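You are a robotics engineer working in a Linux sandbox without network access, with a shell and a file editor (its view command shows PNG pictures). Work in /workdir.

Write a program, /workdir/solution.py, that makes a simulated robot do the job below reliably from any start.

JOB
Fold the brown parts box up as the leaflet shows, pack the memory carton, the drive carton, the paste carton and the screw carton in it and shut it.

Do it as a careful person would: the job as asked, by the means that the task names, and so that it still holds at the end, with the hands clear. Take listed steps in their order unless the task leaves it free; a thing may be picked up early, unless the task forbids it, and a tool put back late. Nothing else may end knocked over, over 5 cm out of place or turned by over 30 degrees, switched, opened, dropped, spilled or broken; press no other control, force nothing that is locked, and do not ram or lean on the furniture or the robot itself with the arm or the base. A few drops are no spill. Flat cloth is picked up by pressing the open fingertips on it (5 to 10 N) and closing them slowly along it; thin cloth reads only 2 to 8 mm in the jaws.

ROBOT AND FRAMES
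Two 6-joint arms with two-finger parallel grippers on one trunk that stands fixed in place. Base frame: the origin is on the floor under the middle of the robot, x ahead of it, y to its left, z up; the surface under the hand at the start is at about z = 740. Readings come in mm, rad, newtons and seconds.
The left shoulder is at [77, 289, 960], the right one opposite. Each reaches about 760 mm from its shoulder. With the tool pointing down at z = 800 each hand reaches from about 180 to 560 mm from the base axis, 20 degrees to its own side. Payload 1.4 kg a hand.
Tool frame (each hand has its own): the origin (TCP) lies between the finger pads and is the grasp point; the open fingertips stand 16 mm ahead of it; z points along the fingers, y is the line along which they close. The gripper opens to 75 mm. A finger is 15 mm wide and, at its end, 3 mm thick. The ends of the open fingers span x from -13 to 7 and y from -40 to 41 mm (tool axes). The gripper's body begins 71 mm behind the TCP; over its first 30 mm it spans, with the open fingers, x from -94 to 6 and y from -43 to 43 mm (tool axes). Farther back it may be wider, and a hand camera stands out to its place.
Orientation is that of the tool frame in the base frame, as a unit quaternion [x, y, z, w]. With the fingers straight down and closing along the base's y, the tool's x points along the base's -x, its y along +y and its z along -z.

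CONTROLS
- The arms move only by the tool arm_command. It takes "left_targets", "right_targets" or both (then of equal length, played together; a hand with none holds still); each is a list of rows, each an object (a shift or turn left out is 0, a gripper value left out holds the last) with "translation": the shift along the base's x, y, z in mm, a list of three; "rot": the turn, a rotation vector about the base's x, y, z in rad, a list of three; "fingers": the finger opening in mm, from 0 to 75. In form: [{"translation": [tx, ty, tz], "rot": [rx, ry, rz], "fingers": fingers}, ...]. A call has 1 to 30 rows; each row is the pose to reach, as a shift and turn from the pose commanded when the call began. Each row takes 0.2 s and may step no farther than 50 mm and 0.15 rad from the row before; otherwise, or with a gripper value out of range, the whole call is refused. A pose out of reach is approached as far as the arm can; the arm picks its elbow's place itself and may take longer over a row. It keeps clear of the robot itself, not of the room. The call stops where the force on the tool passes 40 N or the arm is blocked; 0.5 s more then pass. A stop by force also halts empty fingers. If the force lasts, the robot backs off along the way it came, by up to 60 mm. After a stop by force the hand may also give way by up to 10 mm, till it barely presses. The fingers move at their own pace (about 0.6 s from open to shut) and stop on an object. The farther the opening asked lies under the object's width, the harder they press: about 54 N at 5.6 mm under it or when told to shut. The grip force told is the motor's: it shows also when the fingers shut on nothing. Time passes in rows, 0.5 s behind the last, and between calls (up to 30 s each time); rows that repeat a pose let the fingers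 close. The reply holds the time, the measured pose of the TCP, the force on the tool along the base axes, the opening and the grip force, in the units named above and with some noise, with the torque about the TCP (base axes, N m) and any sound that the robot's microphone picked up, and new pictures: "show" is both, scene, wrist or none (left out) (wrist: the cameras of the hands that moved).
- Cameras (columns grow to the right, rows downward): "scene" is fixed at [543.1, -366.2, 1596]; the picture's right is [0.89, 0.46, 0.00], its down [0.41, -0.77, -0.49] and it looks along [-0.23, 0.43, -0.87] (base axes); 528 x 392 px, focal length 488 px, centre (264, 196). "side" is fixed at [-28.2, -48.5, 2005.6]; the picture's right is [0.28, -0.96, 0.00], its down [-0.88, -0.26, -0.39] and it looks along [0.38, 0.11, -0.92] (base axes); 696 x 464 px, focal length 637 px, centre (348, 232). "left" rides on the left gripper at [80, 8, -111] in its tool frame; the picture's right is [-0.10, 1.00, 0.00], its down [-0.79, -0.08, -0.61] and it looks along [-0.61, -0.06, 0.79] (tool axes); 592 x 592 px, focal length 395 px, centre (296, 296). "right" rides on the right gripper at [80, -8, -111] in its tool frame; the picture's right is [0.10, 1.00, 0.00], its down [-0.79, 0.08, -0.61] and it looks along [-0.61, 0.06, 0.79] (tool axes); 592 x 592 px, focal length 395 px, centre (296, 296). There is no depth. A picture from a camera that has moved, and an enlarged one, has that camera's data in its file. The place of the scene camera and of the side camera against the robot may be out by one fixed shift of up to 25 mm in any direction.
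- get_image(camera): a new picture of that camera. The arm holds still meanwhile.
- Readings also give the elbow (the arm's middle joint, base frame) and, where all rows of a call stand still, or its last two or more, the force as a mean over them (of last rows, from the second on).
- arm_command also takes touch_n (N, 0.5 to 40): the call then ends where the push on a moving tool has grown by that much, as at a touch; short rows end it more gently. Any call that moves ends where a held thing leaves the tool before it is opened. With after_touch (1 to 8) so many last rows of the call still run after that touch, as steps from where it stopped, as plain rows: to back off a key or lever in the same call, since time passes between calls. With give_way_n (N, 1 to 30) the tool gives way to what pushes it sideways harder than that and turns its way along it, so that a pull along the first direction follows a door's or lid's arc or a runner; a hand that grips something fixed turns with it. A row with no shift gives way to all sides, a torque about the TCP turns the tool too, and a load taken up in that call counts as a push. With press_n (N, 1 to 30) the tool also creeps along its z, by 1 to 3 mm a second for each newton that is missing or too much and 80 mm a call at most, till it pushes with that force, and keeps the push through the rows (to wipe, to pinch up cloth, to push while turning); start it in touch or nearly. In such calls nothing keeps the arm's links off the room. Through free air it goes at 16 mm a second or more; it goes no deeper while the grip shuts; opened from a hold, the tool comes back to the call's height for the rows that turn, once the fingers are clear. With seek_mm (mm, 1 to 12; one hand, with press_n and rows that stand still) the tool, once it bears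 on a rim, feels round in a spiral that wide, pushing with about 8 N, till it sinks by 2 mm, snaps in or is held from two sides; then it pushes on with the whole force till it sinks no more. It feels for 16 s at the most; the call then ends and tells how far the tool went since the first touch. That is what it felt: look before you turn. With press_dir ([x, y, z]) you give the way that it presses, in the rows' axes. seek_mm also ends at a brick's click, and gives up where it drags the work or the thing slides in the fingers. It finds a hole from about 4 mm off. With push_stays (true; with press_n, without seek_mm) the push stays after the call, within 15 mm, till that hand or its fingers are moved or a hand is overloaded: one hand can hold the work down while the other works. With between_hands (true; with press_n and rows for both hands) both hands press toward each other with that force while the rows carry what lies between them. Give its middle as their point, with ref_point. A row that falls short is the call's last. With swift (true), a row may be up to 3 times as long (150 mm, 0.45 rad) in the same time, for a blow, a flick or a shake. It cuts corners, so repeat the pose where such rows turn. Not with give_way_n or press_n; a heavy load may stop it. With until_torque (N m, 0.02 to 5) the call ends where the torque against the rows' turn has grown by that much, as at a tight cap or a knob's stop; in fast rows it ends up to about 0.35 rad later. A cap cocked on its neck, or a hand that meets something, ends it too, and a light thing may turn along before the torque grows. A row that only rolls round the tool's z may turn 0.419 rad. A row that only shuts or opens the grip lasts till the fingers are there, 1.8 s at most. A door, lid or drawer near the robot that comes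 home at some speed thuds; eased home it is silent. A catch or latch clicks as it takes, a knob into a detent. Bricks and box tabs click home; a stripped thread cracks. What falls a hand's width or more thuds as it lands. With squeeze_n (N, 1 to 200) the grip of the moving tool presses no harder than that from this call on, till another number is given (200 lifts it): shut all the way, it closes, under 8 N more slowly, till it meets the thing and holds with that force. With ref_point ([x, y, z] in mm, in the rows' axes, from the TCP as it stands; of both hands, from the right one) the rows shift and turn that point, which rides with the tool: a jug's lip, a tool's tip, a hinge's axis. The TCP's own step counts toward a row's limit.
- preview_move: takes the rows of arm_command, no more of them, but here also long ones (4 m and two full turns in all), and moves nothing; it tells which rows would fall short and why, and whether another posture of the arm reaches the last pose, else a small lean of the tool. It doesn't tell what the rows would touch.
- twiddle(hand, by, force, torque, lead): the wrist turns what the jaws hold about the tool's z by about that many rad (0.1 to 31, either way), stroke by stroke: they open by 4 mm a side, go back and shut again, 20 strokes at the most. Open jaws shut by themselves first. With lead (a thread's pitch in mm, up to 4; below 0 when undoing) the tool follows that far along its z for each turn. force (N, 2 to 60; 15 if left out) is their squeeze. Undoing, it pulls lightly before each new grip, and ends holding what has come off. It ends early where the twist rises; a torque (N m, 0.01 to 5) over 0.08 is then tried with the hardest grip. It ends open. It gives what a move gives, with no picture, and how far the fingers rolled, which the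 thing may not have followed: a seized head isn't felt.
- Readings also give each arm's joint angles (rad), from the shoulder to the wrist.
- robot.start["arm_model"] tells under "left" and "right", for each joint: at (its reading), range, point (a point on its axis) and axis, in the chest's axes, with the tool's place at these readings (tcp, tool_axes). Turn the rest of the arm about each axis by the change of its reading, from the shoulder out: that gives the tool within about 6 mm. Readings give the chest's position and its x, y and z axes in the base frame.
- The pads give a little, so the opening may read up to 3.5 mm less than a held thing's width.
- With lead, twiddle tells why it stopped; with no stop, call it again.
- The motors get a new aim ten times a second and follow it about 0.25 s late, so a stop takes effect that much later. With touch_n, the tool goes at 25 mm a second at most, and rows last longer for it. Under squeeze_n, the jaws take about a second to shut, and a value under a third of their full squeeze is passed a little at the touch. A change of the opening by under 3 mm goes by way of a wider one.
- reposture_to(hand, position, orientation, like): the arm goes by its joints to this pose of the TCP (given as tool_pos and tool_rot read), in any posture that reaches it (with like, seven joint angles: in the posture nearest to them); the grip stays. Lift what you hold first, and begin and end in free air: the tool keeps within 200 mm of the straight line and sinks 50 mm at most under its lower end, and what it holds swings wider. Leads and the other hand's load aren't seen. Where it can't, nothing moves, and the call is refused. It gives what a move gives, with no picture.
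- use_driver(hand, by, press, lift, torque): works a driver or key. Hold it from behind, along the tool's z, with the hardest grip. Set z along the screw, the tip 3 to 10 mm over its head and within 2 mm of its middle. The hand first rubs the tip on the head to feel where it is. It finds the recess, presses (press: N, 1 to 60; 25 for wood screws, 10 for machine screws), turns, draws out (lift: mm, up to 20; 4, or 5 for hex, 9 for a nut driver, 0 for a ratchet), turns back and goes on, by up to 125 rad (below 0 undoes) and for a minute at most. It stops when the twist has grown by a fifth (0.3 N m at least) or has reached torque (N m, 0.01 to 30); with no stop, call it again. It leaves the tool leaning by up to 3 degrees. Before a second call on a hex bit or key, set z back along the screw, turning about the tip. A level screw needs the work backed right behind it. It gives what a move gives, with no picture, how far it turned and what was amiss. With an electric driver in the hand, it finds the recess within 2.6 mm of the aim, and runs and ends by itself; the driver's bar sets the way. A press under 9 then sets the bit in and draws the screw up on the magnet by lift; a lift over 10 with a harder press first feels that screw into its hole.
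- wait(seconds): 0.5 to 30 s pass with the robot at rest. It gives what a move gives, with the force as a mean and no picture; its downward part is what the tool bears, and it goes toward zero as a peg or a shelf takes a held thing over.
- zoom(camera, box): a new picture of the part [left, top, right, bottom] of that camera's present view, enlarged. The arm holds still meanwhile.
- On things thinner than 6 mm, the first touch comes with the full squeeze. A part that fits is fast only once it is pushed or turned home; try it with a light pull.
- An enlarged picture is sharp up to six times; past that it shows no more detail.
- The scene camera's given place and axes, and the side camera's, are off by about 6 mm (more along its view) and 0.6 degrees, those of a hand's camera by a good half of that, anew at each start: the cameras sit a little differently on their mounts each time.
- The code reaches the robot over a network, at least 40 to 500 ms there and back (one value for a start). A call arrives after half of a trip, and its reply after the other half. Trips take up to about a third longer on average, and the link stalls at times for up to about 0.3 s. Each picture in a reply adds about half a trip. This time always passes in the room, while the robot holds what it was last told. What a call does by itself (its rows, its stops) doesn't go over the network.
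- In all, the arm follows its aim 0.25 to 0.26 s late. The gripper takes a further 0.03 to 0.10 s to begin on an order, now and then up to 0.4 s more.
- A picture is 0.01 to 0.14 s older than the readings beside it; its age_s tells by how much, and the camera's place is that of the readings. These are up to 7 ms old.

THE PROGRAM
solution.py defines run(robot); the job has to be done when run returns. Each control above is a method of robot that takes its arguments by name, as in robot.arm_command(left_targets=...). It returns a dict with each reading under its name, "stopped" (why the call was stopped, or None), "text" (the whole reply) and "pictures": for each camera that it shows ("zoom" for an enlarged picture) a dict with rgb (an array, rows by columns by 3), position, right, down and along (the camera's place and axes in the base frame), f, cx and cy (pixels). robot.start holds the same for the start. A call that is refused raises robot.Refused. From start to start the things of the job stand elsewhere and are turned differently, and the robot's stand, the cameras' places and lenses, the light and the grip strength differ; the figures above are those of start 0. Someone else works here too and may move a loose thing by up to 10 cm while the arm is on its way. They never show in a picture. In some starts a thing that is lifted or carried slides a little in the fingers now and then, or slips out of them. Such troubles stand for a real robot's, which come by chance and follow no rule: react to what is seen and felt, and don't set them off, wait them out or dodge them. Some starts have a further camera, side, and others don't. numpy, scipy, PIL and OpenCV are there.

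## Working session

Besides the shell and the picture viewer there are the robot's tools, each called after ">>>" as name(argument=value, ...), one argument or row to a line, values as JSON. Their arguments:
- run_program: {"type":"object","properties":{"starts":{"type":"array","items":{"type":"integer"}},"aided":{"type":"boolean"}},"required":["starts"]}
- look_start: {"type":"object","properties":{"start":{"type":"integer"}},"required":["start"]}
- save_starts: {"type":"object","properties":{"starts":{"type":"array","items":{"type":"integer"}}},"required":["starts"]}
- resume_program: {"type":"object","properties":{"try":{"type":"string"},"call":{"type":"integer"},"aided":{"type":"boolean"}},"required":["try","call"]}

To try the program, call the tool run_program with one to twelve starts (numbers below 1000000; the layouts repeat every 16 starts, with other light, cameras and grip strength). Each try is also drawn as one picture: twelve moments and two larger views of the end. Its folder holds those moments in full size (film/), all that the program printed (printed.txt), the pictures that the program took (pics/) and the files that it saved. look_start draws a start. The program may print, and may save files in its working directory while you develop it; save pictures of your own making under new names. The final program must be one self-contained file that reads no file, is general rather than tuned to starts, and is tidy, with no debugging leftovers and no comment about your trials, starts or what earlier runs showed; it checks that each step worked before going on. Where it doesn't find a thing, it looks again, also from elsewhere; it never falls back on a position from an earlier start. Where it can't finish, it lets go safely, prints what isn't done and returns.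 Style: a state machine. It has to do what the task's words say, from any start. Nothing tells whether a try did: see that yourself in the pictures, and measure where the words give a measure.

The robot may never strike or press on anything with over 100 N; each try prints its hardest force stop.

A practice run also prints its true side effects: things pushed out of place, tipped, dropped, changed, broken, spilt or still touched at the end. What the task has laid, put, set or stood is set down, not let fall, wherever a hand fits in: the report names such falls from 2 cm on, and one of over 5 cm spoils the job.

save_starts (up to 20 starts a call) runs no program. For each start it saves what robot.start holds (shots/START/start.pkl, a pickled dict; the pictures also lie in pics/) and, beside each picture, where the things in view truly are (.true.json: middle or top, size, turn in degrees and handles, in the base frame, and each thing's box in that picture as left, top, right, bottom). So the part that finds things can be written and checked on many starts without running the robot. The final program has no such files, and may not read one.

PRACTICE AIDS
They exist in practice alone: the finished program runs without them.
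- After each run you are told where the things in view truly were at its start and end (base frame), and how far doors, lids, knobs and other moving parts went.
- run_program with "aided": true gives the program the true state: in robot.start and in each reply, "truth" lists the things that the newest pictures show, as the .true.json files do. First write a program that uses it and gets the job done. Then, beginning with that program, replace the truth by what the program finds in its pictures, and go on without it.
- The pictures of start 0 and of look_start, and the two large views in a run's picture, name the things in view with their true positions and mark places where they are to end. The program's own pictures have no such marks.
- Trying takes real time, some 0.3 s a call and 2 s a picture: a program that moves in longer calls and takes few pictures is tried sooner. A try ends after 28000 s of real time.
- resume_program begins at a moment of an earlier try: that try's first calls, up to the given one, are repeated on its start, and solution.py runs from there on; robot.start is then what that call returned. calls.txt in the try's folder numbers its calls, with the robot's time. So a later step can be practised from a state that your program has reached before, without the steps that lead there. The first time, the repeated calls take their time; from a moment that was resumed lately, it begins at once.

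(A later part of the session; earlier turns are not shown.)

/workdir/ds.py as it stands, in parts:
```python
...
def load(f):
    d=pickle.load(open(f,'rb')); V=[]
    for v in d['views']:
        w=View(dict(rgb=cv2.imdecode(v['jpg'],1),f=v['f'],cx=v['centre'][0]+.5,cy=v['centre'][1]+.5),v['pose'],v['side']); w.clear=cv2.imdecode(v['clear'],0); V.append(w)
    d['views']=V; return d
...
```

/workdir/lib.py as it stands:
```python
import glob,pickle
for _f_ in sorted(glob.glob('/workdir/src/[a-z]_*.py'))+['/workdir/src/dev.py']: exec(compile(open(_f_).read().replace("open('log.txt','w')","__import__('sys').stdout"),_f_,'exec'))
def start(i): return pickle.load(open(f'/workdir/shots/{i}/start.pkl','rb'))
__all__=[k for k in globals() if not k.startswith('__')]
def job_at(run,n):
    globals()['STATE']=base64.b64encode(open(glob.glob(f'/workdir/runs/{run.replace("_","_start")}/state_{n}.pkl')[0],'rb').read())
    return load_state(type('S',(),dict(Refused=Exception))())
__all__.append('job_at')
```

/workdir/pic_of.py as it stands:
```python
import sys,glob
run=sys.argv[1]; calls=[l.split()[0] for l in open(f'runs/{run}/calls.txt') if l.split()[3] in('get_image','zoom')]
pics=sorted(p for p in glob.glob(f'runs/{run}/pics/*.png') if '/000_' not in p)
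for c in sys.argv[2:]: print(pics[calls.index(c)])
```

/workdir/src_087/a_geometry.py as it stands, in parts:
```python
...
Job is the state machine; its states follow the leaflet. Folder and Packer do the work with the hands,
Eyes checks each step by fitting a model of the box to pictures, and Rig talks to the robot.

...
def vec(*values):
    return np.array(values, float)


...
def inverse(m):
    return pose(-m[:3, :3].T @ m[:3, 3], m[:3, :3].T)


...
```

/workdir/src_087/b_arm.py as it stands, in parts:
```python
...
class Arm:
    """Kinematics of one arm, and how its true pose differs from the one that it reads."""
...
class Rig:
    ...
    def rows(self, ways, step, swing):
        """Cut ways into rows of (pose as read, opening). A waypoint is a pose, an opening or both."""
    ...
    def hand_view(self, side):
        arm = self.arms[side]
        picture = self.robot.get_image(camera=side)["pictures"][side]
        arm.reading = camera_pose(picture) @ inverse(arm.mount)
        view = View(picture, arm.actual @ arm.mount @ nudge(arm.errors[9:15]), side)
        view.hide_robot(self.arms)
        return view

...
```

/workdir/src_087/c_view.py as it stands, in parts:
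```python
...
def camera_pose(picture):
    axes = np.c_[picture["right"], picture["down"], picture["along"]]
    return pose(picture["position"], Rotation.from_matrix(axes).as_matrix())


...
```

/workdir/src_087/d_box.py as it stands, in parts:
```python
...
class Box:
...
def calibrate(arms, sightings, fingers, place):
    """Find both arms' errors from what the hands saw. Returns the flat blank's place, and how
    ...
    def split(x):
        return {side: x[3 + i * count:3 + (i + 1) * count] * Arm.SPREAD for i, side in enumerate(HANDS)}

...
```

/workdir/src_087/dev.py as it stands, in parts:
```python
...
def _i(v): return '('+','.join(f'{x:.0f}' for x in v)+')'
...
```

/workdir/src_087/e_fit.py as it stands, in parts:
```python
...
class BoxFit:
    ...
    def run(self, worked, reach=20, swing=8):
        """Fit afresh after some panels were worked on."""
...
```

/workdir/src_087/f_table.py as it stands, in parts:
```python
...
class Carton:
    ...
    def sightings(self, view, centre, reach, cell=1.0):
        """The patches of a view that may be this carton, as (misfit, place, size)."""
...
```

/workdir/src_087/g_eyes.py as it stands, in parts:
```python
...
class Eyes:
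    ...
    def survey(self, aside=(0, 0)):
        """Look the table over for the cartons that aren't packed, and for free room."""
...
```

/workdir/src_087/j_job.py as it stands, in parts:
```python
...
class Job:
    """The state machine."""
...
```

```bash
cd /workdir && cat > replay.py <<'E'
"""rebuild an unaided try's calibration from its pictures: j,view=replay('088_start150'); view(call) -> View"""
from lib import *
import json,os
def replay(run):
    L=[l.split() for l in open(f'runs/{run}/calls.txt')]; calls=[int(l[0]) for l in L if l[3] in('get_image','zoom')]
    F=dict(zip(calls,sorted(p for p in glob.glob(f'runs/{run}/pics/*.png') if '/000_' not in p)))
    def pic(p): return dict(json.load(open(p[:-3]+'json')),rgb=cv2.imread(p)[...,::-1].copy())
    class R:
        Refused=KeyError; queue=deque(calls); start=dict(start(4))
        def get_image(s,camera): s.n=s.queue.popleft(); assert camera in F[s.n],(s.n,camera); return {'pictures':{camera:pic(F[s.n])}}
        def zoom(s,**k): return s.get_image('zoom')
    r=R(); j=Job(r); rig=j.rig; rig.scene=pic(f'runs/{run}/pics/000_scene.png')
    for h,a in rig.arms.items(): a.home=a.reading=a.commanded=camera_pose(pic(f'runs/{run}/pics/000_{h}.png'))@inverse(a.mount)
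    def send(rows,o):
        for h,w in rows.items(): a=rig.arms[h]; a.commanded,a.opening=a.reading,a.width=w[-1]
        return len(w),False
    rig.send=send
    z=start(int(run.split('start')[1]))
    for h,a in rig.arms.items(): a.base=Arm(h,z).base
    j.survey()
    seq=''.join(F[c].split('_')[-1][0] for c in calls); k=re.search('zl{7}r{6,7}llrz',seq[20:]).start()+21
    r.queue=deque(calls[k:]); j.box.place=j.box.bench.copy(); j.calibrate()
    def view(c,width=0): r.queue=deque([c]); rig.arms['right'].width=width; return rig.hand_view('right')
    return j,view
E
cat > /tmp/t.py <<'E'
from replay import *
j,view=replay('088_start150'); print([(c.name[:5],c.place) for c in j.cartons])
c=j.cartons[2]
for n in (502,508,510,512,514,516,527,533,535,537,539,541,624,626,628,630,632):
    S=sorted(c.sightings(view(n),vec(510,-80,0),310),key=lambda s:s[0]); out=[]
    for s in S:
        if all(np.linalg.norm((s[1]-o[1])[:2])>25 for o in out): out.append(s)
    print(n,*[f'{s[0]:.2f}{_i(s[1])}h{s[2][2]:.0f}' for s in out[:3]])
E
sed -i 's/^from replay import \*/from replay import *\nfrom lib import _i/' /tmp/t.py
```

```text
(no output)
```

>>> save_starts(
  starts=[150,151],
)

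```text
shots/150: start.pkl, pics/000_scene.true.json, pics/000_right.true.json, pics/000_left.true.json, pics/000_side.true.json
shots/151: start.pkl, pics/000_scene.true.json, pics/000_right.true.json, pics/000_left.true.json, pics/000_side.true.json
```

```bash
cd /workdir && PYTHONPATH=. python3 /tmp/t.py
```

```text
Traceback (most recent call last):
  File "/tmp/t.py", line 1, in <module>
    from replay import *
  File "/workdir/replay.py", line 2, in <module>
    from lib import *
  File "/workdir/lib.py", line 2, in <module>
    for _f_ in sorted(glob.glob('/workdir/src/[a-z]_*.py'))+['/workdir/src/dev.py']: exec(compile(open(_f_).read().replace("open('log.txt','w')","__import__('sys').stdout"),_f_,'exec'))
                                                                                     ~~~~^^^^^^^^^^^^^^^^^^^^^^^^^^^^^^^^^^^^^^^^^^^^^^^^^^^^^^^^^^^^^^^^^^^^^^^^^^^^^^^^^^^^^^^^^^^^^^^^
  File "/workdir/src/a_geometry.py", line 17, in <module>
    import cv2
ModuleNotFoundError: No module named 'cv2'
```

```bash
cd /workdir && cmp solution.py good_087.py && echo same && wc -l solution.py && ls
```

```text
same
2183 solution.py
__pycache__
an.py
an2.py
an3.py
anp.py
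build.sh
cand_087.py
dry.py
dryp.py
ds.py
ed.py
ends.py
errors.pkl
errs.py
exp
fallback_081.py
fits.pkl
go.sh
good_074.py
good_080.py
good_087.py
hs.py
hs2.py
hs3.py
lay.py
layouts.pkl
lib.py
mont.py
old
pic_of.py
pics
rect.py
replay.py
rolls.py
runs
s2.py
s3.py
seg.sh
shots
show.sh
solution.py
src
src_073
src_074
src_078
src_080
src_081
src_084
src_087
srch.py
start0
stow.py
sum.sh
tcar.py
tear.py
tfit.py
tfp.py
tries.py
tsta.py
ttab.py
unused.py
vc.py
vr.py
vw.py
```

```bash
cd /workdir && cat replay.py; cat /tmp/t.py; cat src/f_table.py
```

```text
"""rebuild an unaided try's calibration from its pictures: j,view=replay('088_start150'); view(call) -> View"""
from lib import *
import json,os
def replay(run):
    L=[l.split() for l in open(f'runs/{run}/calls.txt')]; calls=[int(l[0]) for l in L if l[3] in('get_image','zoom')]
    F=dict(zip(calls,sorted(p for p in glob.glob(f'runs/{run}/pics/*.png') if '/000_' not in p)))
    def pic(p): return dict(json.load(open(p[:-3]+'json')),rgb=cv2.imread(p)[...,::-1].copy())
    class R:
        Refused=KeyError; queue=deque(calls); start=dict(start(4))
        def get_image(s,camera): s.n=s.queue.popleft(); assert camera in F[s.n],(s.n,camera); return {'pictures':{camera:pic(F[s.n])}}
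        def zoom(s,**k): return s.get_image('zoom')
    r=R(); j=Job(r); rig=j.rig; rig.scene=pic(f'runs/{run}/pics/000_scene.png')
    for h,a in rig.arms.items(): a.home=a.reading=a.commanded=camera_pose(pic(f'runs/{run}/pics/000_{h}.png'))@inverse(a.mount)
    def send(rows,o):
        for h,w in rows.items(): a=rig.arms[h]; a.commanded,a.opening=a.reading,a.width=w[-1]
        return len(w),False
    rig.send=send
    z=start(int(run.split('start')[1]))
    for h,a in rig.arms.items(): a.base=Arm(h,z).base
    j.survey()
    seq=''.join(F[c].split('_')[-1][0] for c in calls); k=re.search('zl{7}r{6,7}llrz',seq[20:]).start()+21
    r.queue=deque(calls[k:]); j.box.place=j.box.bench.copy(); j.calibrate()
    def view(c,width=0): r.queue=deque([c]); rig.arms['right'].width=width; return rig.hand_view('right')
    return j,view
from replay import *
from lib import _i
j,view=replay('088_start150'); print([(c.name[:5],c.place) for c in j.cartons])
c=j.cartons[2]
for n in (502,508,510,512,514,516,527,533,535,537,539,541,624,626,628,630,632):
    S=sorted(c.sightings(view(n),vec(510,-80,0),310),key=lambda s:s[0]); out=[]
    for s in S:
        if all(np.linalg.norm((s[1]-o[1])[:2])>25 for o in out): out.append(s)
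    print(n,*[f'{s[0]:.2f}{_i(s[1])}h{s[2][2]:.0f}' for s in out[:3]])
# ---------------------------------------------------------------- the cartons and the table

BEARINGS = np.array([level(angle)[:2] for angle in range(0, 360, 10)])


def tint(colour, rgb):
    """How strongly each pixel has a colour, from about 0 to 0.3."""
    # Card in deep shadow is as orange as the paste carton, only darker.
    red, green, blue = cv2.split(rgb / (rgb.sum(2, keepdims=True) + 30).clip(220 * (colour == "orange")))
    return {"green": green - np.maximum(red, blue), "blue": blue - (red + green) / 2 - 0.02,
            "orange": np.minimum(red - green, 2 * (green - blue)) - 0.03, "white": rgb.min(2) / 1000}[colour]


def fit_block(hull, eye, size):
    """Fit a block that rests on the table to its outline, as cast on the table from the eye.
    Returns the misfit and the block's x, y and yaw."""
    yaws = np.arange(0, 180, 1.5)
    axes = np.stack([np.c_[cosd(yaws), sind(yaws)], np.c_[-sind(yaws), cosd(yaws)]], 1)
    corners = (vec((1, 1), (-1, 1), (-1, -1), (1, -1)) * size[:2] / 2) @ axes
    scale = (eye[2] - TABLE_Z) / (eye[2] - TABLE_Z - size[2])
    extent = (hull @ BEARINGS.T).max(0)
    top = (scale * corners @ BEARINGS.T).max(1)
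    feet = (corners + (eye[:2] - hull.mean(0)) * (1 - 1 / scale)) @ BEARINGS.T
    # A side face may be too dark to show.
    outlines = [top, np.maximum(top, feet.max(1))] + [np.maximum(top, feet[:, [k - 1, k]].max(1)) for k in range(4)]
    miss = extent - np.array(outlines)
    middle = miss @ BEARINGS * 2 / len(BEARINGS)
    miss -= middle @ BEARINGS.T
    misfit = np.hypot(miss.std(2), 0.4 * miss.mean(2))
    best = np.unravel_index(misfit.argmin(), misfit.shape)
    return misfit[best], vec(*(eye[:2] + (middle[best] - eye[:2]) / scale), yaws[best[1]])


class Carton:
    """A carton, its place (x, y, yaw) if known, and its slot in the box frame."""

    def __init__(self, name, colour, size, slot):
        self.name, self.colour, self.slot = name, colour, slot
        self.size = vec(*size)  # length, width and height as it rests
        self.rests = [self.size[order] for order in ([0, 1, 2], [0, 2, 1], [1, 2, 0])]
        self.place = None
        self.former = []  # the places from which it has been moved
        self.stowed = None  # its pose in the box frame, while it lies in the box
        self.dropped = False  # it was lifted, and has not been set down since

    @property
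    def pose(self):
        return on_table(*self.place)

    def corners(self, where):
        return apply(where, block((-0.5, 0.5), (-0.5, 0.5), (0, 1)) * self.size)

    def margin(self, where):
        """How far the carton, at a pose in the box frame, is from where the lid, its wings and its flap come down."""
        u, v, z = self.corners(where).T
        return min(76 - np.abs(u).max(), v.min() + 57, 70 - v.max(), 44 - z.max())

    def is_inside(self):
        return self.stowed is not None and bool(self.margin(self.stowed) > 0)

    @property
    def stray(self):
        """How far from its slot it lies, if it is in the box."""
        if self.stowed is None:
            return 0.0
        return np.linalg.norm(shift_between(self.slot, vec(*self.stowed[:2, 3], heading(self.stowed[:, 0]))))

    def is_packed(self):
        return self.is_inside() and not self.dropped

    def note_box(self, box):
        self.stowed = inverse(box.pose) @ self.pose if self.place is not None and box.has(self.place) else None

    def follow_box(self, box):
        if self.stowed is not None:
            where = box.pose @ self.stowed
            self.place = vec(*where[:2, 3], heading(where[:, 0]))

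    def gaps(self, points):
        beyond = np.abs(apply(inverse(self.pose), points) - Z * self.size / 2) - self.size / 2
        return np.linalg.norm(beyond.clip(0), axis=-1)

    def footprints(self, places):
        """Points all over the carton's waist, for each of some places."""
        waist = block(np.linspace(-0.5, 0.5, 9), np.linspace(-0.5, 0.5, 4), (0.5,)) * self.size
        x, y, yaw = np.array(places).T[..., None]
        return np.stack([x + waist[:, 0] * cosd(yaw) - waist[:, 1] * sind(yaw),
                         y + waist[:, 0] * sind(yaw) + waist[:, 1] * cosd(yaw), 0 * x + waist[:, 2] + TABLE_Z], -1)

    def sightings(self, view, centre, reach, cell=1.0):
        """The patches of a view that may be this carton, as (misfit, place, size)."""
        span = np.arange(-reach, reach, cell)
        rgb, seen = view.from_above(view.smooth, centre[0] + span, centre[1] + span, TABLE_Z)
        strength, square = tint(self.colour, rgb), np.ones((3, 3), np.uint8)
        seen[[0, -1]] = seen[:, [0, -1]] = False
        for least in np.geomspace(0.03, 0.24, 20):
            patches = cv2.morphologyEx(((strength > least) & seen).astype(np.uint8), cv2.MORPH_CLOSE, square)
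            for contour in cv2.findContours(patches, cv2.RETR_LIST, cv2.CHAIN_APPROX_SIMPLE)[0]:
                hull = cv2.convexHull(contour)
                if not 900 < cv2.contourArea(hull) * cell ** 2 < min(7000, 1.7 * cv2.contourArea(contour) * cell ** 2):
                    continue
                inside = cv2.fillConvexPoly(np.zeros_like(patches), hull, 1)
                ring = cv2.dilate(inside, square, iterations=4) > cv2.dilate(inside, square)
                (own, purest), around = np.percentile(strength[inside > 0], (70, 88)), np.median(strength[ring])
                if not seen[ring].all() or own < 1.22 * around or purest < 0.08 * (self.colour != "white"):
                    continue
                for doubt, size in zip((0, 0.5, 0.8), self.rests):
                    misfit, place = fit_block(centre[:2] + span[hull[:, 0]], view.pose[:3, 3], size)
                    yield misfit + doubt, place, size

    def find(self, views, centre, reach):
        """Look for the carton within reach of a point. Its place is None if it isn't there."""
        def doubt(sighting):
            misfit, place, size = sighting
            expected = np.linalg.norm(shift_between(centre, place)) < 10 and np.array_equal(size, self.size)
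            return misfit - expected

        sightings = [sighting for view in views for sighting in self.sightings(view, centre, reach)]
        best = min(sightings, key=doubt, default=None)
        _, self.place, self.size = best if best and doubt(best) < 1.6 else (0, None, self.size)
        return self.place is not None


class Table:
    """Where the table top is bare, but for the box and the cartons, and where its front edge is."""

    CELL = 4.0
    XS, YS = np.arange(160, 880, CELL), np.arange(-420, 300, CELL)
    # The leaflets stand behind the table's front part. In it, only the nearest row of things is taken to be low.
    LOW, ROW, FRONT_PART = 30.0, 105.0, 285.0

    def __init__(self):
        self.edge = 0.0
        self.distances = None

    def cells(self, points):
        return (points[..., :2] - (self.XS[0], self.YS[0])) / self.CELL

    def patches(self, view):
        """The cells that a view shows, those that have the table's colour, and those that are surely table."""
        layers, seen = view.from_above(np.dstack([view.brown, view.smooth.sum(2)]), self.XS, self.YS, TABLE_Z)
        brown, light = cv2.split(cv2.medianBlur(layers[..., [0, 1, 1]].copy(), 3))[:2]
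        smooth = cv2.morphologyEx(layers[..., 1].copy(), cv2.MORPH_GRADIENT, np.ones((2, 2))) < 0.13 * light
        near = seen & (self.XS < max(self.edge, 240) + self.FRONT_PART)
        grey = near & (brown < 0.12)
        if not grey.any():
            return seen, grey, grey
        grey &= np.abs(brown - np.sort(brown[grey])[grey.sum() // 3]) < 0.02
        brown, light = brown - np.median(brown[grey]), light / np.median(light[grey])
        # Shadows are warmer than the lit table.
        grey = seen & (brown > -0.04) & (brown < np.interp(light, (0.5, 0.95), (0.11, 0.03))) & (light < 1.35)
        labels = cv2.connectedComponents(cv2.erode((grey & smooth).astype(np.uint8), np.ones((3, 3))))[1]
        inner = np.isin(labels, labels[near & (labels > 0)])
        return seen, grey, grey & cv2.dilate(inner.astype(np.uint8), np.ones((5, 5)))

    def find_edge(self, views):
        steps = sum((grey[:, 4:] & (seen & ~grey)[:, :-4]).sum(0) - (grey[:, :-4] & seen[:, 4:]).sum(0)
                    for seen, grey, _ in map(self.patches, views))
        return self.XS[2 + np.convolve(steps, (1, 2, 2, 2, 1), "same")[:70].argmax()]

    def chart(self, views, known):
        """Map the table from some views. Known things, each given by its corners, count as bare table."""
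        self.edge = self.edge or self.find_edge(views)
        bare = np.max([self.patches(view)[2] for view in views], axis=0)
        for view in views:
            for corners in known:
                if view.shows(corners).any():
                    shade = self.cells(view.on_level(view.project(corners)[0], TABLE_Z))
                    cv2.fillConvexPoly(bare, cv2.convexHull(np.round(shade).astype(np.int32)), 1)
        self.measure(bare)

    def measure(self, bare):
        free = cv2.morphologyEx(bare, cv2.MORPH_CLOSE, np.ones((5, 5), np.uint8)) * (self.XS > self.edge)
        free = cv2.morphologyEx(free, cv2.MORPH_OPEN, np.ones((7, 7), np.uint8))
        front = (self.XS > self.edge) & (self.XS < self.edge + self.FRONT_PART)
        nearest = self.YS[((1 - free[:, front]).sum(1) * self.CELL > 70) & (self.YS < -80)].max(initial=self.YS[0])
        low = (self.XS < self.edge + self.FRONT_PART) & (self.YS > nearest - self.ROW)[:, None]
        self.distances = self.CELL * np.dstack([(cv2.distanceTransform(room, cv2.DIST_L2, 5) - 0.75).clip(0, 100)
                                                for room in (free, free | low)])

    def distances_at(self, points):
        """How far the ground under some points is from any other thing, and from any tall one."""
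        return np.moveaxis(View.sample(self.distances, self.cells(points)), -1, 0)

    def gaps(self, points):
        to_any, to_tall = self.distances_at(points)
        return np.minimum(to_tall, np.hypot(to_any, (points[..., 2] - TABLE_Z - self.LOW).clip(0)))

    def lies_behind(self, view, points):
        behind = view.on_level(view.project(points)[0], TABLE_Z)
        return (behind[:, 0] > self.edge + 3) & (behind[:, 1] < 450)
```

```bash
cd /workdir && cp /tmp/t.py t150.py && time python3 t150.py 2>&1 | tail -30
```

```text
Traceback (most recent call last):
  File "/workdir/t150.py", line 3, in <module>
    j,view=replay('088_start150'); print([(c.name[:5],c.place) for c in j.cartons])
           ~~~~~~^^^^^^^^^^^^^^^^
  File "/workdir/replay.py", line 21, in replay
    seq=''.join(F[c].split('_')[-1][0] for c in calls); k=re.search('zl{7}r{6,7}llrz',seq[20:]).start()+21
                                                          ^^^^^^^^^^^^^^^^^^^^^^^^^^^^^^^^^^^^^^^^^^^
AttributeError: 'NoneType' object has no attribute 'start'
real	0m4.853s
user	0m4.703s
sys	0m0.338s
```

```bash
cd /workdir && cat src/g_eyes.py src/i_pack.py
```

```text
# ---------------------------------------------------------------- looking

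def view_pose(target, toward, tilt, distance):
    """A tool pose whose camera sees a point, clear of the fingers, along a heading and tilt."""
    sight = level(toward) * sind(tilt) - Z * cosd(tilt)
    return tip_at(target - distance * sight, attitude(toward, tilt - 20, toward), (80, 0, -111))


class Eyes:
    """Finds the arms' errors, and keeps track of the box."""

    # Places over the flat blank, and attitudes, from which each hand looks at it.
    STATIONS = {
        "left": (((-90, 20, 200), (0, 0, 0)), ((-20, 30, 150), (-70, 0, 0)), ((0, -50, 110), (-20, 25, -60)),
                 ((-40, 60, 150), (50, 0, 0)), ((10, 90, 110), (10, 25, 20)), ((0, -40, 70), (-60, 10, 180)),
                 ((-70, -40, 70), (-80, 15, -90))),
        "right": (((-70, -100, 150), (30, 15, 60)), ((0, -130, 110), (90, 15, 90)), ((-30, -60, 110), (0, 30, 70)),
                  ((20, -60, 120), (60, 35, 50)), ((-20, -140, 80), (70, 15, 20)), ((30, -110, 80), (140, 25, 70))),
    }
    LOOKOUTS = {"left": view_pose(vec(415, 160, TABLE_Z), -42, 37, 420),
                "right": view_pose(vec(415, 130, TABLE_Z), 68, 52, 500)}

    SURVEY = ((400, -220), (400, -50), (590, -30), (610, -210))  # together, views of these show all cartons

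    def __init__(self, rig, box, table, cartons):
        self.rig, self.box, self.table, self.cartons = rig, box, table, cartons
        # For the lookouts and the scene camera, the true pose relative to the supposed one.
        self.fixes = {side: np.eye(4) for side in HANDS}
        self.fit = None  # of the last look

    def is_retired(self, side):
        return np.abs(self.rig.arms[side].aim - self.LOOKOUTS[side]).max() < 3

    def retire(self, side):
        """Bring a hand to its lookout, which is out of the other hand's way."""
        if not self.is_retired(side):
            self.rig.travel(side, self.LOOKOUTS[side], 0, self.box.clearance(side))
        if self.rig.arms[side].unsure:
            self.rig.settle(side)

    def stations(self, side, count):
        """That many poses over the flat blank, each drawn toward the lookout as far as the arm needs."""
        for point, angles in self.STATIONS[side][:count]:
            station = self.box.pose @ tip_at(point, attitude(*angles))
            if side == "right":
                station[1, 3] -= max(0.0, self.box.place[1] - FOLD_Y - 10)
            nearer = (blend(station, self.LOOKOUTS[side], share) for share in np.arange(0, 0.7, 0.1))
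            yield from [tool for tool in nearer if self.rig.arms[side].room(tool) > 0.03][:1]

    def calibrate(self, count, needs_fingers):
        """Look at the flat blank from that many stations a hand, and from the lookouts."""
        rig, box = self.rig, self.box
        sightings, fingers = [], []
        former_place, former_errors = box.place, [arm.errors for arm in rig.arms.values()]

        def sight(side, search):
            view, arm = rig.hand_view(side), rig.arms[side]
            guess = match_blank(view, box.place, 70, box.place[2] + np.arange(-10, 11, 2))[1:] if search else box.place
            seen, weight, agreeing = sight_blank(view, on_table(*guess))
            if agreeing > 80:
                sightings.append((side, arm.joints(arm.reading), seen, weight))
            box.place, misfits = calibrate(rig.arms, sightings, fingers, box.place)
            return view, agreeing > 80 and misfits[-1] < 6 and (misfits < 6).sum() > max(1.6 * count, len(misfits) - 3)

        for side, arm in rig.arms.items():
            views = []
            for station in self.stations(side, count):
                rig.travel(side, station, 75)
                views.append(sight(side, len(views) < 2)[0])
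            rays = sight_fingers(arm, views)
            if rays is not None:
                fingers.append((side, arm.width, rays))
            self.retire(side)
            sight(side, False)
        if not sight("left", False)[1] or needs_fingers and len(fingers) < 2:
            box.place = former_place
            for arm, errors in zip(rig.arms.values(), former_errors):
                arm.errors = errors
            raise Trouble("the views of the blank don't agree")
        self.fix_watchers()

    def watch(self, camera):
        """A view of the box from a hand at its lookout, or from the scene camera."""
        rig = self.rig
        view = rig.hand_view(camera) if camera in HANDS else rig.scene_view(apply(self.box.pose, (0, 50, 0)), 420)
        view.pose = view.pose @ self.fixes.get(camera, np.eye(4))
        return view

    def fix_watchers(self):
        """Make the lookouts and the scene camera agree about the flat blank."""
        box, self.fixes = self.box, {side: np.eye(4) for side in HANDS}
        for camera, shift, swing in (("left", 2, 0.5), ("right", 2, 0.5), ("scene", 15, 0.8)):
            view = self.watch(camera)
            guess = match_blank(view, box.place, 4 * shift, box.place[2] + vec(-2, 0, 2))[1:]
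            seen, weight, agreeing = sight_blank(view, on_table(*guess))
            if agreeing > 80 or camera in HANDS:
                sureness, prior = weight.T @ weight, np.diag(np.repeat((shift, swing), 3) ** -2.0)
                gap = six_of(inverse(view.pose) @ box.pose @ inverse(seen))
                self.fixes[camera] = nudge(np.linalg.solve(sureness + prior, sureness @ gap))

    def find_blank(self):
        for side in HANDS[::-1]:
            self.retire(side)
        self.box.place = vec(*match_blank(self.rig.hand_view("left"), (430, 200), 200, range(-45, 46, 3))[1:])

    def look(self, worked=()):
        """Clear the hands away and find the box anew, after some of its panels were worked on."""
        for side in HANDS[::-1]:
            self.retire(side)
        views = [self.watch(camera) for camera in self.fixes]
        stances = (0, 1) if "back wall" in worked and self.box.gape > 100 else (self.box.angles["tipped"],)
        fits = []
        for reach, swing in ((20, 8), (120, 30)):
            fits += [BoxFit(self.box, self.table, views, tipped).run(worked, reach, swing) for tipped in stances]
            fit = max(fits, key=lambda other: other.quality)
            if fit.quality > 0.65 * (self.fit.quality if self.fit else 0.3):
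                break
        if fit.quality < 0.15:
            raise Trouble("the box can't be made out")
        self.box.place, self.box.angles, self.fit = fit.place, dict(fit.angles), fit
        for carton in self.cartons:
            carton.follow_box(self.box)

    def confirm_box(self, side):
        """Make sure, with a hand that has stayed at its lookout, that the box is where it was last seen."""
        if self.is_retired(side) and not self.fit.still_holds(HANDS.index(side), self.watch(side)):
            raise Trouble("the box has been moved")

    def view_of(self, place, beyond=0):
        """Look down at a place on the table with the right hand, as steeply as it can."""
        arm, target = self.rig.arms["right"], vec(*place[:2], TABLE_Z)
        toward = heading(target - arm.base)
        stations = (view_pose(target + beyond * level(toward), toward, tilt, 380) for tilt in range(22, 70, 2))
        station = next((station for station in stations if arm.room(station) > 0.1), self.LOOKOUTS["right"])
        self.rig.travel("right", station, 0, self.box.clearance("right"))
        return self.rig.hand_view("right")

    def spot(self, carton, place, view=None):
        """Look for a carton near a place: in a view, if one is given, and then from above."""
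        view, more = copy(view or self.view_of(place, 30)), view is not None
        view.pose = pose(-CARD * Z * self.box.has(place)) @ view.pose
        found = carton.find([view], place, 130)
        carton.note_box(self.box)
        return found or more and self.spot(carton, place)

    def survey(self, aside=(0, 0)):
        """Look the table over for the cartons that aren't packed, and for free room."""
        places = [*np.add(self.SURVEY, aside), self.box.place[:2].clip(None, (450, 80))]
        views = [self.view_of(place) for place in places]
        for carton in self.cartons:
            if not carton.is_packed():
                carton.find(views, vec(510, -80, 0), 310)
                carton.note_box(self.box)
        known = [carton.corners(carton.pose) for carton in self.cartons if carton.place is not None]
        self.table.chart(views, known + [apply(self.box.pose, corners) for corners in self.box.corners().values()])

    def find_lost_cartons(self):
        """If any carton's place is unknown, look for it, and again from other places."""
        for aside in ((0, 0), (-50, -60), (45, 70), None):
            lost = [carton.name for carton in self.cartons if carton.place is None]
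            if lost and aside is None:
                raise Trouble(f"the {' and the '.join(lost)} can't be seen")
            if lost:
                self.survey(aside)


# ---------------------------------------------------------------- moving the cartons

# A way to take hold of a carton: the tool's pose in the carton's frame, the carton's width between
# the fingers, their opening as they come down, and how good the hold is.
Grip = namedtuple("Grip", "pose across opening merit")
# A move of a carton to a goal. With nothing between the fingers, it is dragged.
Move = namedtuple("Move", "carton grip goal")


class Packer:
    """Moves the cartons with the right hand: out of the folding's way, into reach, and into the box."""

    LEEWAY = 2.5  # the least gap between the gripper and anything else
    BODY = (180, 868)  # the hand's camera keeps ahead of this x or over this z, for the robot's own base
    YARD = (470, -90)  # around here, between the box and the other things, a carton is easiest to take

    def __init__(self, rig, box, table, cartons, eyes):
        self.rig, self.box, self.table, self.cartons, self.eyes = rig, box, table, cartons, eyes
        self.arm = rig.arms["right"]

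    def resting(self, place):
        """The pose of a carton at a place, which may be on the box's floor."""
        return on_table(*place) @ pose(CARD * Z * self.box.has(place))

    def obstacles(self, *absent):
        """A function that tells how far points are from all that stands on the table but these cartons."""
        card = self.box.cloud()
        card = cKDTree(apply(self.box.pose, card[card[:, 2] > 5]))
        things = [self.table] + [other for other in self.cartons if other not in absent and other.place is not None]
        return lambda points: np.min([card.query(points, distance_upper_bound=30)[0] - CARD / 2]
                                     + [thing.gaps(points) for thing in things], axis=0)

    def in_the_way(self, points, margin=0.0):
        """Which points lie where the blank will pass on its way to the bench, or where the hands fold it."""
        box = self.box
        there = vec(*box.bench[:2], box.place[2])
        places = np.r_[np.linspace(box.place, there, 12), np.linspace(there, box.bench, 6)]
        swept = cKDTree(np.concatenate([apply(on_table(*place), EDGE_POINTS)[:, :2] for place in places]))
        aside, ahead = np.abs(points[..., 0] - box.bench[0]) - margin, box.bench[1] - points[..., 1] - margin
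        return ((swept.query(points[..., :2], distance_upper_bound=30)[0] < 8 + margin)
                | (aside < 100) & (ahead < 195) | (aside < 165) & (ahead < 135))

    def blocking(self):
        return [carton for carton in self.cartons
                if carton.place is None or self.in_the_way(carton.footprints([carton.place])).any()]

    def leeway(self, tool, opening, gaps, room=0.1):
        """How near the gripper comes to anything at a pose and over it; 0 if it can't get there."""
        farther = pose(8 * level(heading(tool[:3, 3] - self.arm.base)) + 15 * Z) @ tool
        if min(self.arm.room(tool), self.arm.room(farther) + 0.05) < room:
            return 0.0
        cloud = apply(tool, gripper_cloud(opening))
        camera = apply(tool, gripper_solids(opening)[-1]).min(0)
        return min(gaps(np.r_[cloud, cloud[::4] + 30 * Z, cloud[::4] + 65 * Z]).min(), camera[2] - TABLE_Z - 12,
                   max(camera[::2] - self.BODY))

    @staticmethod
    def holds(carton, leans=(-12, 0, 10, 20, 28, 35), yaws=(0, 180, 90, -90), backs=(0, 12)):
        """Ways to take a carton between the fingers, in the middle or somewhat toward the hand's back."""
        length, width, height = carton.size
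        slack = 18 if carton.stowed is None else 12
        return [Grip(tip_at(max(11.5, height - 10) * Z - back * level(yaw), attitude(yaw, lean, yaw), (0, 0, TIP - 5)),
                     across, across + slack, -abs(lean - 8) / 8 - across / 10 - back / 8)
                for yaw in yaws for across in [length if yaw % 180 else width] if across < 50
                for lean in leans for back in backs if back < length / 4]

    def plan_transfer(self, carton, goals, gaps):
        """The move that lifts a carton to the first of some goals that it can, with the best grip; or None."""
        def leeway(place, grip, opening):
            return self.leeway(self.resting(place) @ grip.pose, opening, gaps)

        def merit(place, grip):
            return grip.merit - grip.pose[:3, 0] @ level(40 - place[2])

        grips = [(leeway(carton.place, grip, grip.opening), grip) for grip in self.holds(carton)]
        grips = [(taking, grip) for taking, grip in grips if taking > (self.LEEWAY if carton.stowed is None else 0)]
        for goal in goals if grips else ():
            plans = [(merit(place, grip) + min(taking, 8) + min(setting, 8), grip, place)
                     for place in (goal, goal + 180 * Z) for taking, grip in grips
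                     for setting in [leeway(place, grip, grip.across + 7)]
                     if setting > 0 and leeway(place, grip, grip.across) > self.LEEWAY]
            if plans:
                return Move(carton, *max(plans, key=lambda plan: plan[0])[1:])
        return None

    def touches(self, carton):
        """Ways to set one finger on a carton, rolled onto its rubber pad, while the other hangs beside it."""
        length, _, height = carton.size
        outward = heading(carton.place - self.arm.base) - carton.place[2]
        for lean, along, swing in product((12, 25, 35, 41, 47, 52), (0, length / 2 - 14, 14 - length / 2),
                                          (5, 25, -15, 50, -35)):
            point, yaw = vec(along, 0, height), outward + swing
            beside = (carton.corners(np.eye(4)) - point) @ level(yaw + 90)
            for opening, finger in sorted((round(10 - (finger * beside).min()), finger) for finger in (-1, 1)):
                if opening < 60:
                    rot = turn(level(yaw), 9 * finger) @ attitude(yaw, lean, yaw)
                    yield Grip(tip_at(point, rot, (6, finger * opening / 2, TIP)), 0, opening, 0)

    def plan_drag(self, carton, goals, gaps):
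        """The move that draws a carton under a fingertip to the first of some goals that it can; or None."""
        def is_clear(grip, places):
            return all(self.leeway(on_table(*place) @ grip.pose, grip.opening, gaps) > self.LEEWAY for place in places)

        grips = deque(islice((grip for grip in self.touches(carton) if is_clear(grip, [carton.place])), 10))
        grips.rotate(-3 * sum(np.linalg.norm((former - carton.place)[:2]) < 15 for former in carton.former))
        for goal in goals if grips and carton.stowed is None else ():
            length = np.linalg.norm(goal - carton.place)
            ways = np.linspace(0, length, int(length / 6) + 2)
            passing = gaps(carton.footprints(carton.place + ways[:, None] * unit(goal - carton.place))).min(1)
            for grip in grips if (passing >= np.minimum(6, passing[0] - 0.5 + ways / 8)).all() else ():
                if is_clear(grip, np.linspace(goal, carton.place, 6)[:-1]):
                    return Move(carton, grip, goal)
        return None

    def is_handy(self, carton, place, gaps):
        """Whether a carton at this place could be gripped in a way that suits the box."""
        return any(self.leeway(on_table(*place) @ grip.pose, grip.opening, gaps, 0.17) > self.LEEWAY + 2.5
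                   for grip in self.holds(carton, (10, 20), (0, 180), (0,)))

    def free_places(self, carton, gaps, lifted):
        """Places for a carton other than where it is or has been, the best first."""
        places = block(np.arange(self.table.edge + 35, 680, 12), np.arange(-290, 0, 10),
                       (0, 30, 60, 90) if lifted else carton.place[2:])
        ways = [np.linalg.norm((places - former)[:, :2], axis=1) for former in [carton.place] + carton.former]
        prints = carton.footprints(places)
        room = gaps(prints).min(1)
        free = (np.min(ways, 0) > 18) & (room > 7) & (self.box.locked or ~self.in_the_way(prints, 10).any(1))
        far = np.linalg.norm(places[:, :2] - self.arm.base[:2], axis=1).clip(430)
        crosswise = np.abs(unit(places - carton.place) @ carton.pose[:3, 1])
        tipping = (crosswise * carton.size[2] > 0.75 * carton.size[1] - 4) & (not lifted)
        return places[free][np.argsort((0.05 * ways[0] + 0.2 * far + 30 * tipping - np.minimum(room, 20))[free])]

    def plan_shift(self, carton, handy, absent=(), spared=None):
        """The best move of a carton to a free place, or to a handy one, that leaves room for another move."""
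        gaps = self.obstacles(carton, *absent)

        def goals(lifted):
            places = self.free_places(carton, gaps, lifted)
            if not handy:
                places = places[np.argsort(np.linalg.norm(places[:, :2] - self.YARD, axis=1) // 25, kind="stable")]
            if spared and len(places):
                places = places[~self.hinders(carton, places, spared)]
            yield from (place for place in places if not handy or self.is_handy(carton, place, gaps))

        return self.plan_transfer(carton, goals(True), gaps) or self.plan_drag(carton, goals(False), gaps)

    @staticmethod
    def hinders(carton, places, move):
        """At which of some places a carton would be near the room that another one's move takes."""
        stops = np.linspace(move.carton.place, move.goal, 2 if move.grip.across else 16)
        hand = apply(move.grip.pose, gripper_cloud(move.grip.opening))
        taken = np.concatenate([*move.carton.footprints(stops), *(apply(on_table(*stop), hand) for stop in stops)])
        return np.isfinite(cKDTree(taken).query(carton.footprints(places), distance_upper_bound=21)[0]).any(1)

    def make_way(self, carton, plan):
        """Make the move that is planned for a carton, or else move one of the others out of its way.

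        The plan is a function of the cartons that are to be taken as absent.
        """
        others = sorted((other for other in self.cartons if other is not carton and other.stowed is None),
                        key=lambda other: np.linalg.norm(other.place[:2] - carton.place[:2]))
        wishes = ((plan(absent), absent) for count in (1, 2, 3) for absent in combinations(others, count))
        least_moved = sorted([carton] + others, key=lambda some: len(some.former))
        move = (plan(())
                or first(self.plan_shift(other, handy, spared=wish) for wish, absent in wishes if wish
                         for handy in (True, False) for other in absent if self.hinders(other, [other.place], wish)[0])
                or first(self.plan_shift(some, False) for some in least_moved))
        if not move:
            raise Trouble(f"there is no way to get at the {carton.name}")
        self.make(move)

    def make(self, move):
        move.carton.former.append(move.carton.place)
        (self.transfer if move.grip.across else self.drag)(*move)

    def clear(self):
        self.eyes.find_lost_cartons()
        for carton in sorted(self.blocking(), key=lambda carton: carton.place[1])[:1]:
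            self.make_way(carton, lambda absent: (self.plan_shift(carton, True, absent)
                                                  or self.plan_shift(carton, False, absent)))

    def slots_for(self, carton, gaps):
        """Places at or near a carton's slot that leave room for it and the fingers, the best first."""
        grip = self.holds(carton, (22,), (0,), (0,))[0]
        fingers = apply(grip.pose, gripper_cloud(grip.across + 7))
        needed = np.r_[fingers[fingers[:, 2] < 55], carton.footprints([(0, 0, 0)])[0] - TABLE_Z * Z]
        slots = []
        for offset in block(range(-12, 13, 3), range(-8, 9, 2), (0,)):
            u, v, yaw = carton.slot + offset
            place = vec(*apply(self.box.pose, (u, v, 0))[:2], self.box.place[2] + yaw)
            room = min(gaps(apply(self.resting(place), needed)).min(),
                       carton.margin(pose((u, v, CARD), turn(Z, yaw))) - 2)
            if room > 0.5:
                slots.append((np.linalg.norm(offset) / 4 - min(room, 4), place))
        return [place for _, place in sorted(slots, key=lambda slot: slot[0])[:5]]

    def plan_stowing(self, carton, absent=()):
        gaps = self.obstacles(carton, *absent)
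        return self.plan_transfer(carton, self.slots_for(carton, gaps), gaps)

    def pack(self, carton):
        """One move toward having a carton in its slot. One that fell into the box is set down anew if it can be."""
        self.eyes.find_lost_cartons()
        if carton.is_inside():
            carton.dropped, astray = False, [carton] * carton.dropped
        elif self.slots_for(carton, self.obstacles(carton)):
            astray = []
        else:
            astray = [other for other in self.cartons if other is not carton and other.stray > 4]
        move = first(self.plan_stowing(other) for other in sorted(astray, key=lambda other: -other.stray))
        if move:
            self.make(move)
        elif not carton.is_inside():
            self.make_way(carton, lambda absent: (self.plan_stowing(carton, absent)
                                                  or self.plan_shift(carton, True, absent)))

    def check_contents(self):
        """Look into the box. A carton that doesn't show there, but on the table, is no longer packed."""
        unpacked = first(carton for carton in self.cartons if not carton.is_packed())
        if unpacked:
            self.pack(unpacked)
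            return
        view = self.eyes.view_of(self.box.place, 30)
        for carton in self.cartons:
            former = carton.place, carton.stowed, carton.size
            if not self.eyes.spot(carton, carton.place, view):
                self.eyes.survey()
            if carton.place is None or carton.stowed is not None and not carton.is_inside():
                carton.place, carton.stowed, carton.size = former

    def feel(self, tool, height, aside):
        """Let a fingertip, or both, down from a pose onto a surface. Returns how much higher than thought it is."""
        rig, arm = self.rig, self.arm
        spot = min(block((-5, 6), (aside * np.sign(tool[2, 1]),), (TIP,)), key=lambda corner: apply(tool, corner)[2])
        touching = pose((height - apply(tool, spot)[2]) * Z) @ tool
        rig.move({"right": [pose(20 * Z) @ tool]}, step=15)
        rig.move({"right": [touching, arm.pushing(pose(-6 * Z) @ touching, -2.5 * Z, spot)]}, step=6)
        felt = apply(blend(arm.actual, arm.aim, -0.17), spot)[2] - height
        rig.move({"right": [pose((felt + 6) * Z) @ touching]}, step=8)
        return felt

    def close_in(self, carton, grip):
        """Look at a carton from near by and feel for it. Returns the pose at which the hand meets it."""
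        rig, expected, opening = self.rig, carton.place, grip.opening
        hover = max((rig.raised("right", self.resting(expected) @ grip.pose @ pose(-back * Z), up)
                     for back, up in ((65, 40), (30, 65), (0, 80))), key=lambda tool: min(self.arm.room(tool), 0.04))
        rig.travel("right", hover, opening, self.box.clearance("right"))
        if not self.eyes.spot(carton, expected, rig.hand_view("right")):
            raise Trouble(f"the {carton.name} is gone")
        if np.linalg.norm(shift_between(expected, carton.place)) > 15:
            raise Trouble(f"the {carton.name} isn't where it was")
        resting = self.resting(expected + shift_between(expected, carton.place))
        sight = apply(resting, Z * carton.size) - (self.arm.actual @ self.arm.mount)[:3, 3]
        rig.travel("right", rig.raised("right", resting @ grip.pose, 62), opening, 0)
        carton.place = carton.stowed = None
        height, aside = (0, 0) if grip.across else (carton.size[2], opening / 2)
        felt = self.feel(resting @ grip.pose, resting[2, 3] + height, aside)
        if felt > 9:
            raise Trouble(f"the fingers came down on something by the {carton.name}")
        return pose(sight * felt / sight[2]) @ resting @ grip.pose

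    def check_arrival(self, carton, goal):
        self.rig.lift("right", 55)
        if not self.eyes.spot(carton, goal):
            raise Trouble(f"the {carton.name} isn't where it was put")

    def transfer(self, carton, grip, goal):
        """Lift a carton, carry it as low as may be and set it down."""
        rig, setting = self.rig, self.resting(goal) @ grip.pose
        taking = self.close_in(carton, grip)
        rig.move({"right": [taking]})
        rig.move({"right": [0]}, squeeze_n=25)
        if abs(self.arm.width + 1 - grip.across) > 4:
            raise Trouble(f"the fingers missed the {carton.name}")

        def safely(low):
            tips = apply(low, [FINGERTIPS])
            to_box = np.linalg.norm((np.abs(apply(inverse(self.box.pose), tips)[0, :2]) - (87, 72)).clip(0))
            nearest = min(self.table.distances_at(tips)[1][0], to_box if self.box.angles["front wall"] > 45 else np.inf)
            return rig.raised("right", low, np.interp(nearest, (65, 110), (34, 0)))

        begin, end = (rig.raised("right", low, 32) for low in (taking, setting))
        way = [safely(low) for low in [begin] + rig.swing_way("right", begin, end)]
        carton.dropped = True
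        try:
            rig.move({"right": [pose(10 * Z) @ taking] + way + [pose(20 * Z) @ setting]}, step=20, laden=True)
        except Trouble:
            if self.arm.width > grip.across - 5:
                rig.travel("right", taking, height=80)
            raise
        rig.move({"right": [pose(-Z) @ setting]}, step=5, laden=True)
        carton.dropped = self.arm.width < grip.across - 5
        rig.move({"right": [grip.across + 7]})
        self.check_arrival(carton, goal)

    def drag(self, carton, grip, goal):
        """Draw a carton over the table under a fingertip."""
        rig, end = self.rig, on_table(*goal) @ grip.pose
        begin = self.close_in(carton, grip)
        end[2, 3] = begin[2, 3]
        onward = unit(end[:3, 3] - begin[:3, 3])
        across = on_table(*goal)[:3, 1]
        # Pressed behind its middle, a narrow carton doesn't tip over.
        behind = pose(-across * (onward @ across) * (carton.size[1] / 4 - 3))
        begin, end = behind @ pose(-3 * onward) @ begin, behind @ end

        def pressing(tool, up, press, pull):
            return rig.raised("right", self.arm.pushing(pose(up * Z) @ tool, pull * onward - press * Z), 0)

        rig.move({"right": [pressing(begin, 6, 0, 0), pressing(begin, 0, 0, 0), pressing(begin, -2, 5, 0)]}, step=6)
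        rig.move({"right": [pressing(begin, -2.5, 5, 1.8), pressing(end, -2.5, 5, 1.8)]}, step=11)
        aim = end
        for _ in range(2):
            short = (apply(end, FINGERTIPS) - apply(self.arm.actual, FINGERTIPS)) * (1, 1, 0)
            aim = pose(short.clip(-18, 18)) @ aim
            if short @ onward > 5 and self.arm.room(pressing(aim, -2.5, 5, 1.8)) > 0:
                rig.move({"right": [pressing(aim, -2.5, 5, 1.8)]}, step=6)
        self.check_arrival(carton, goal)
```

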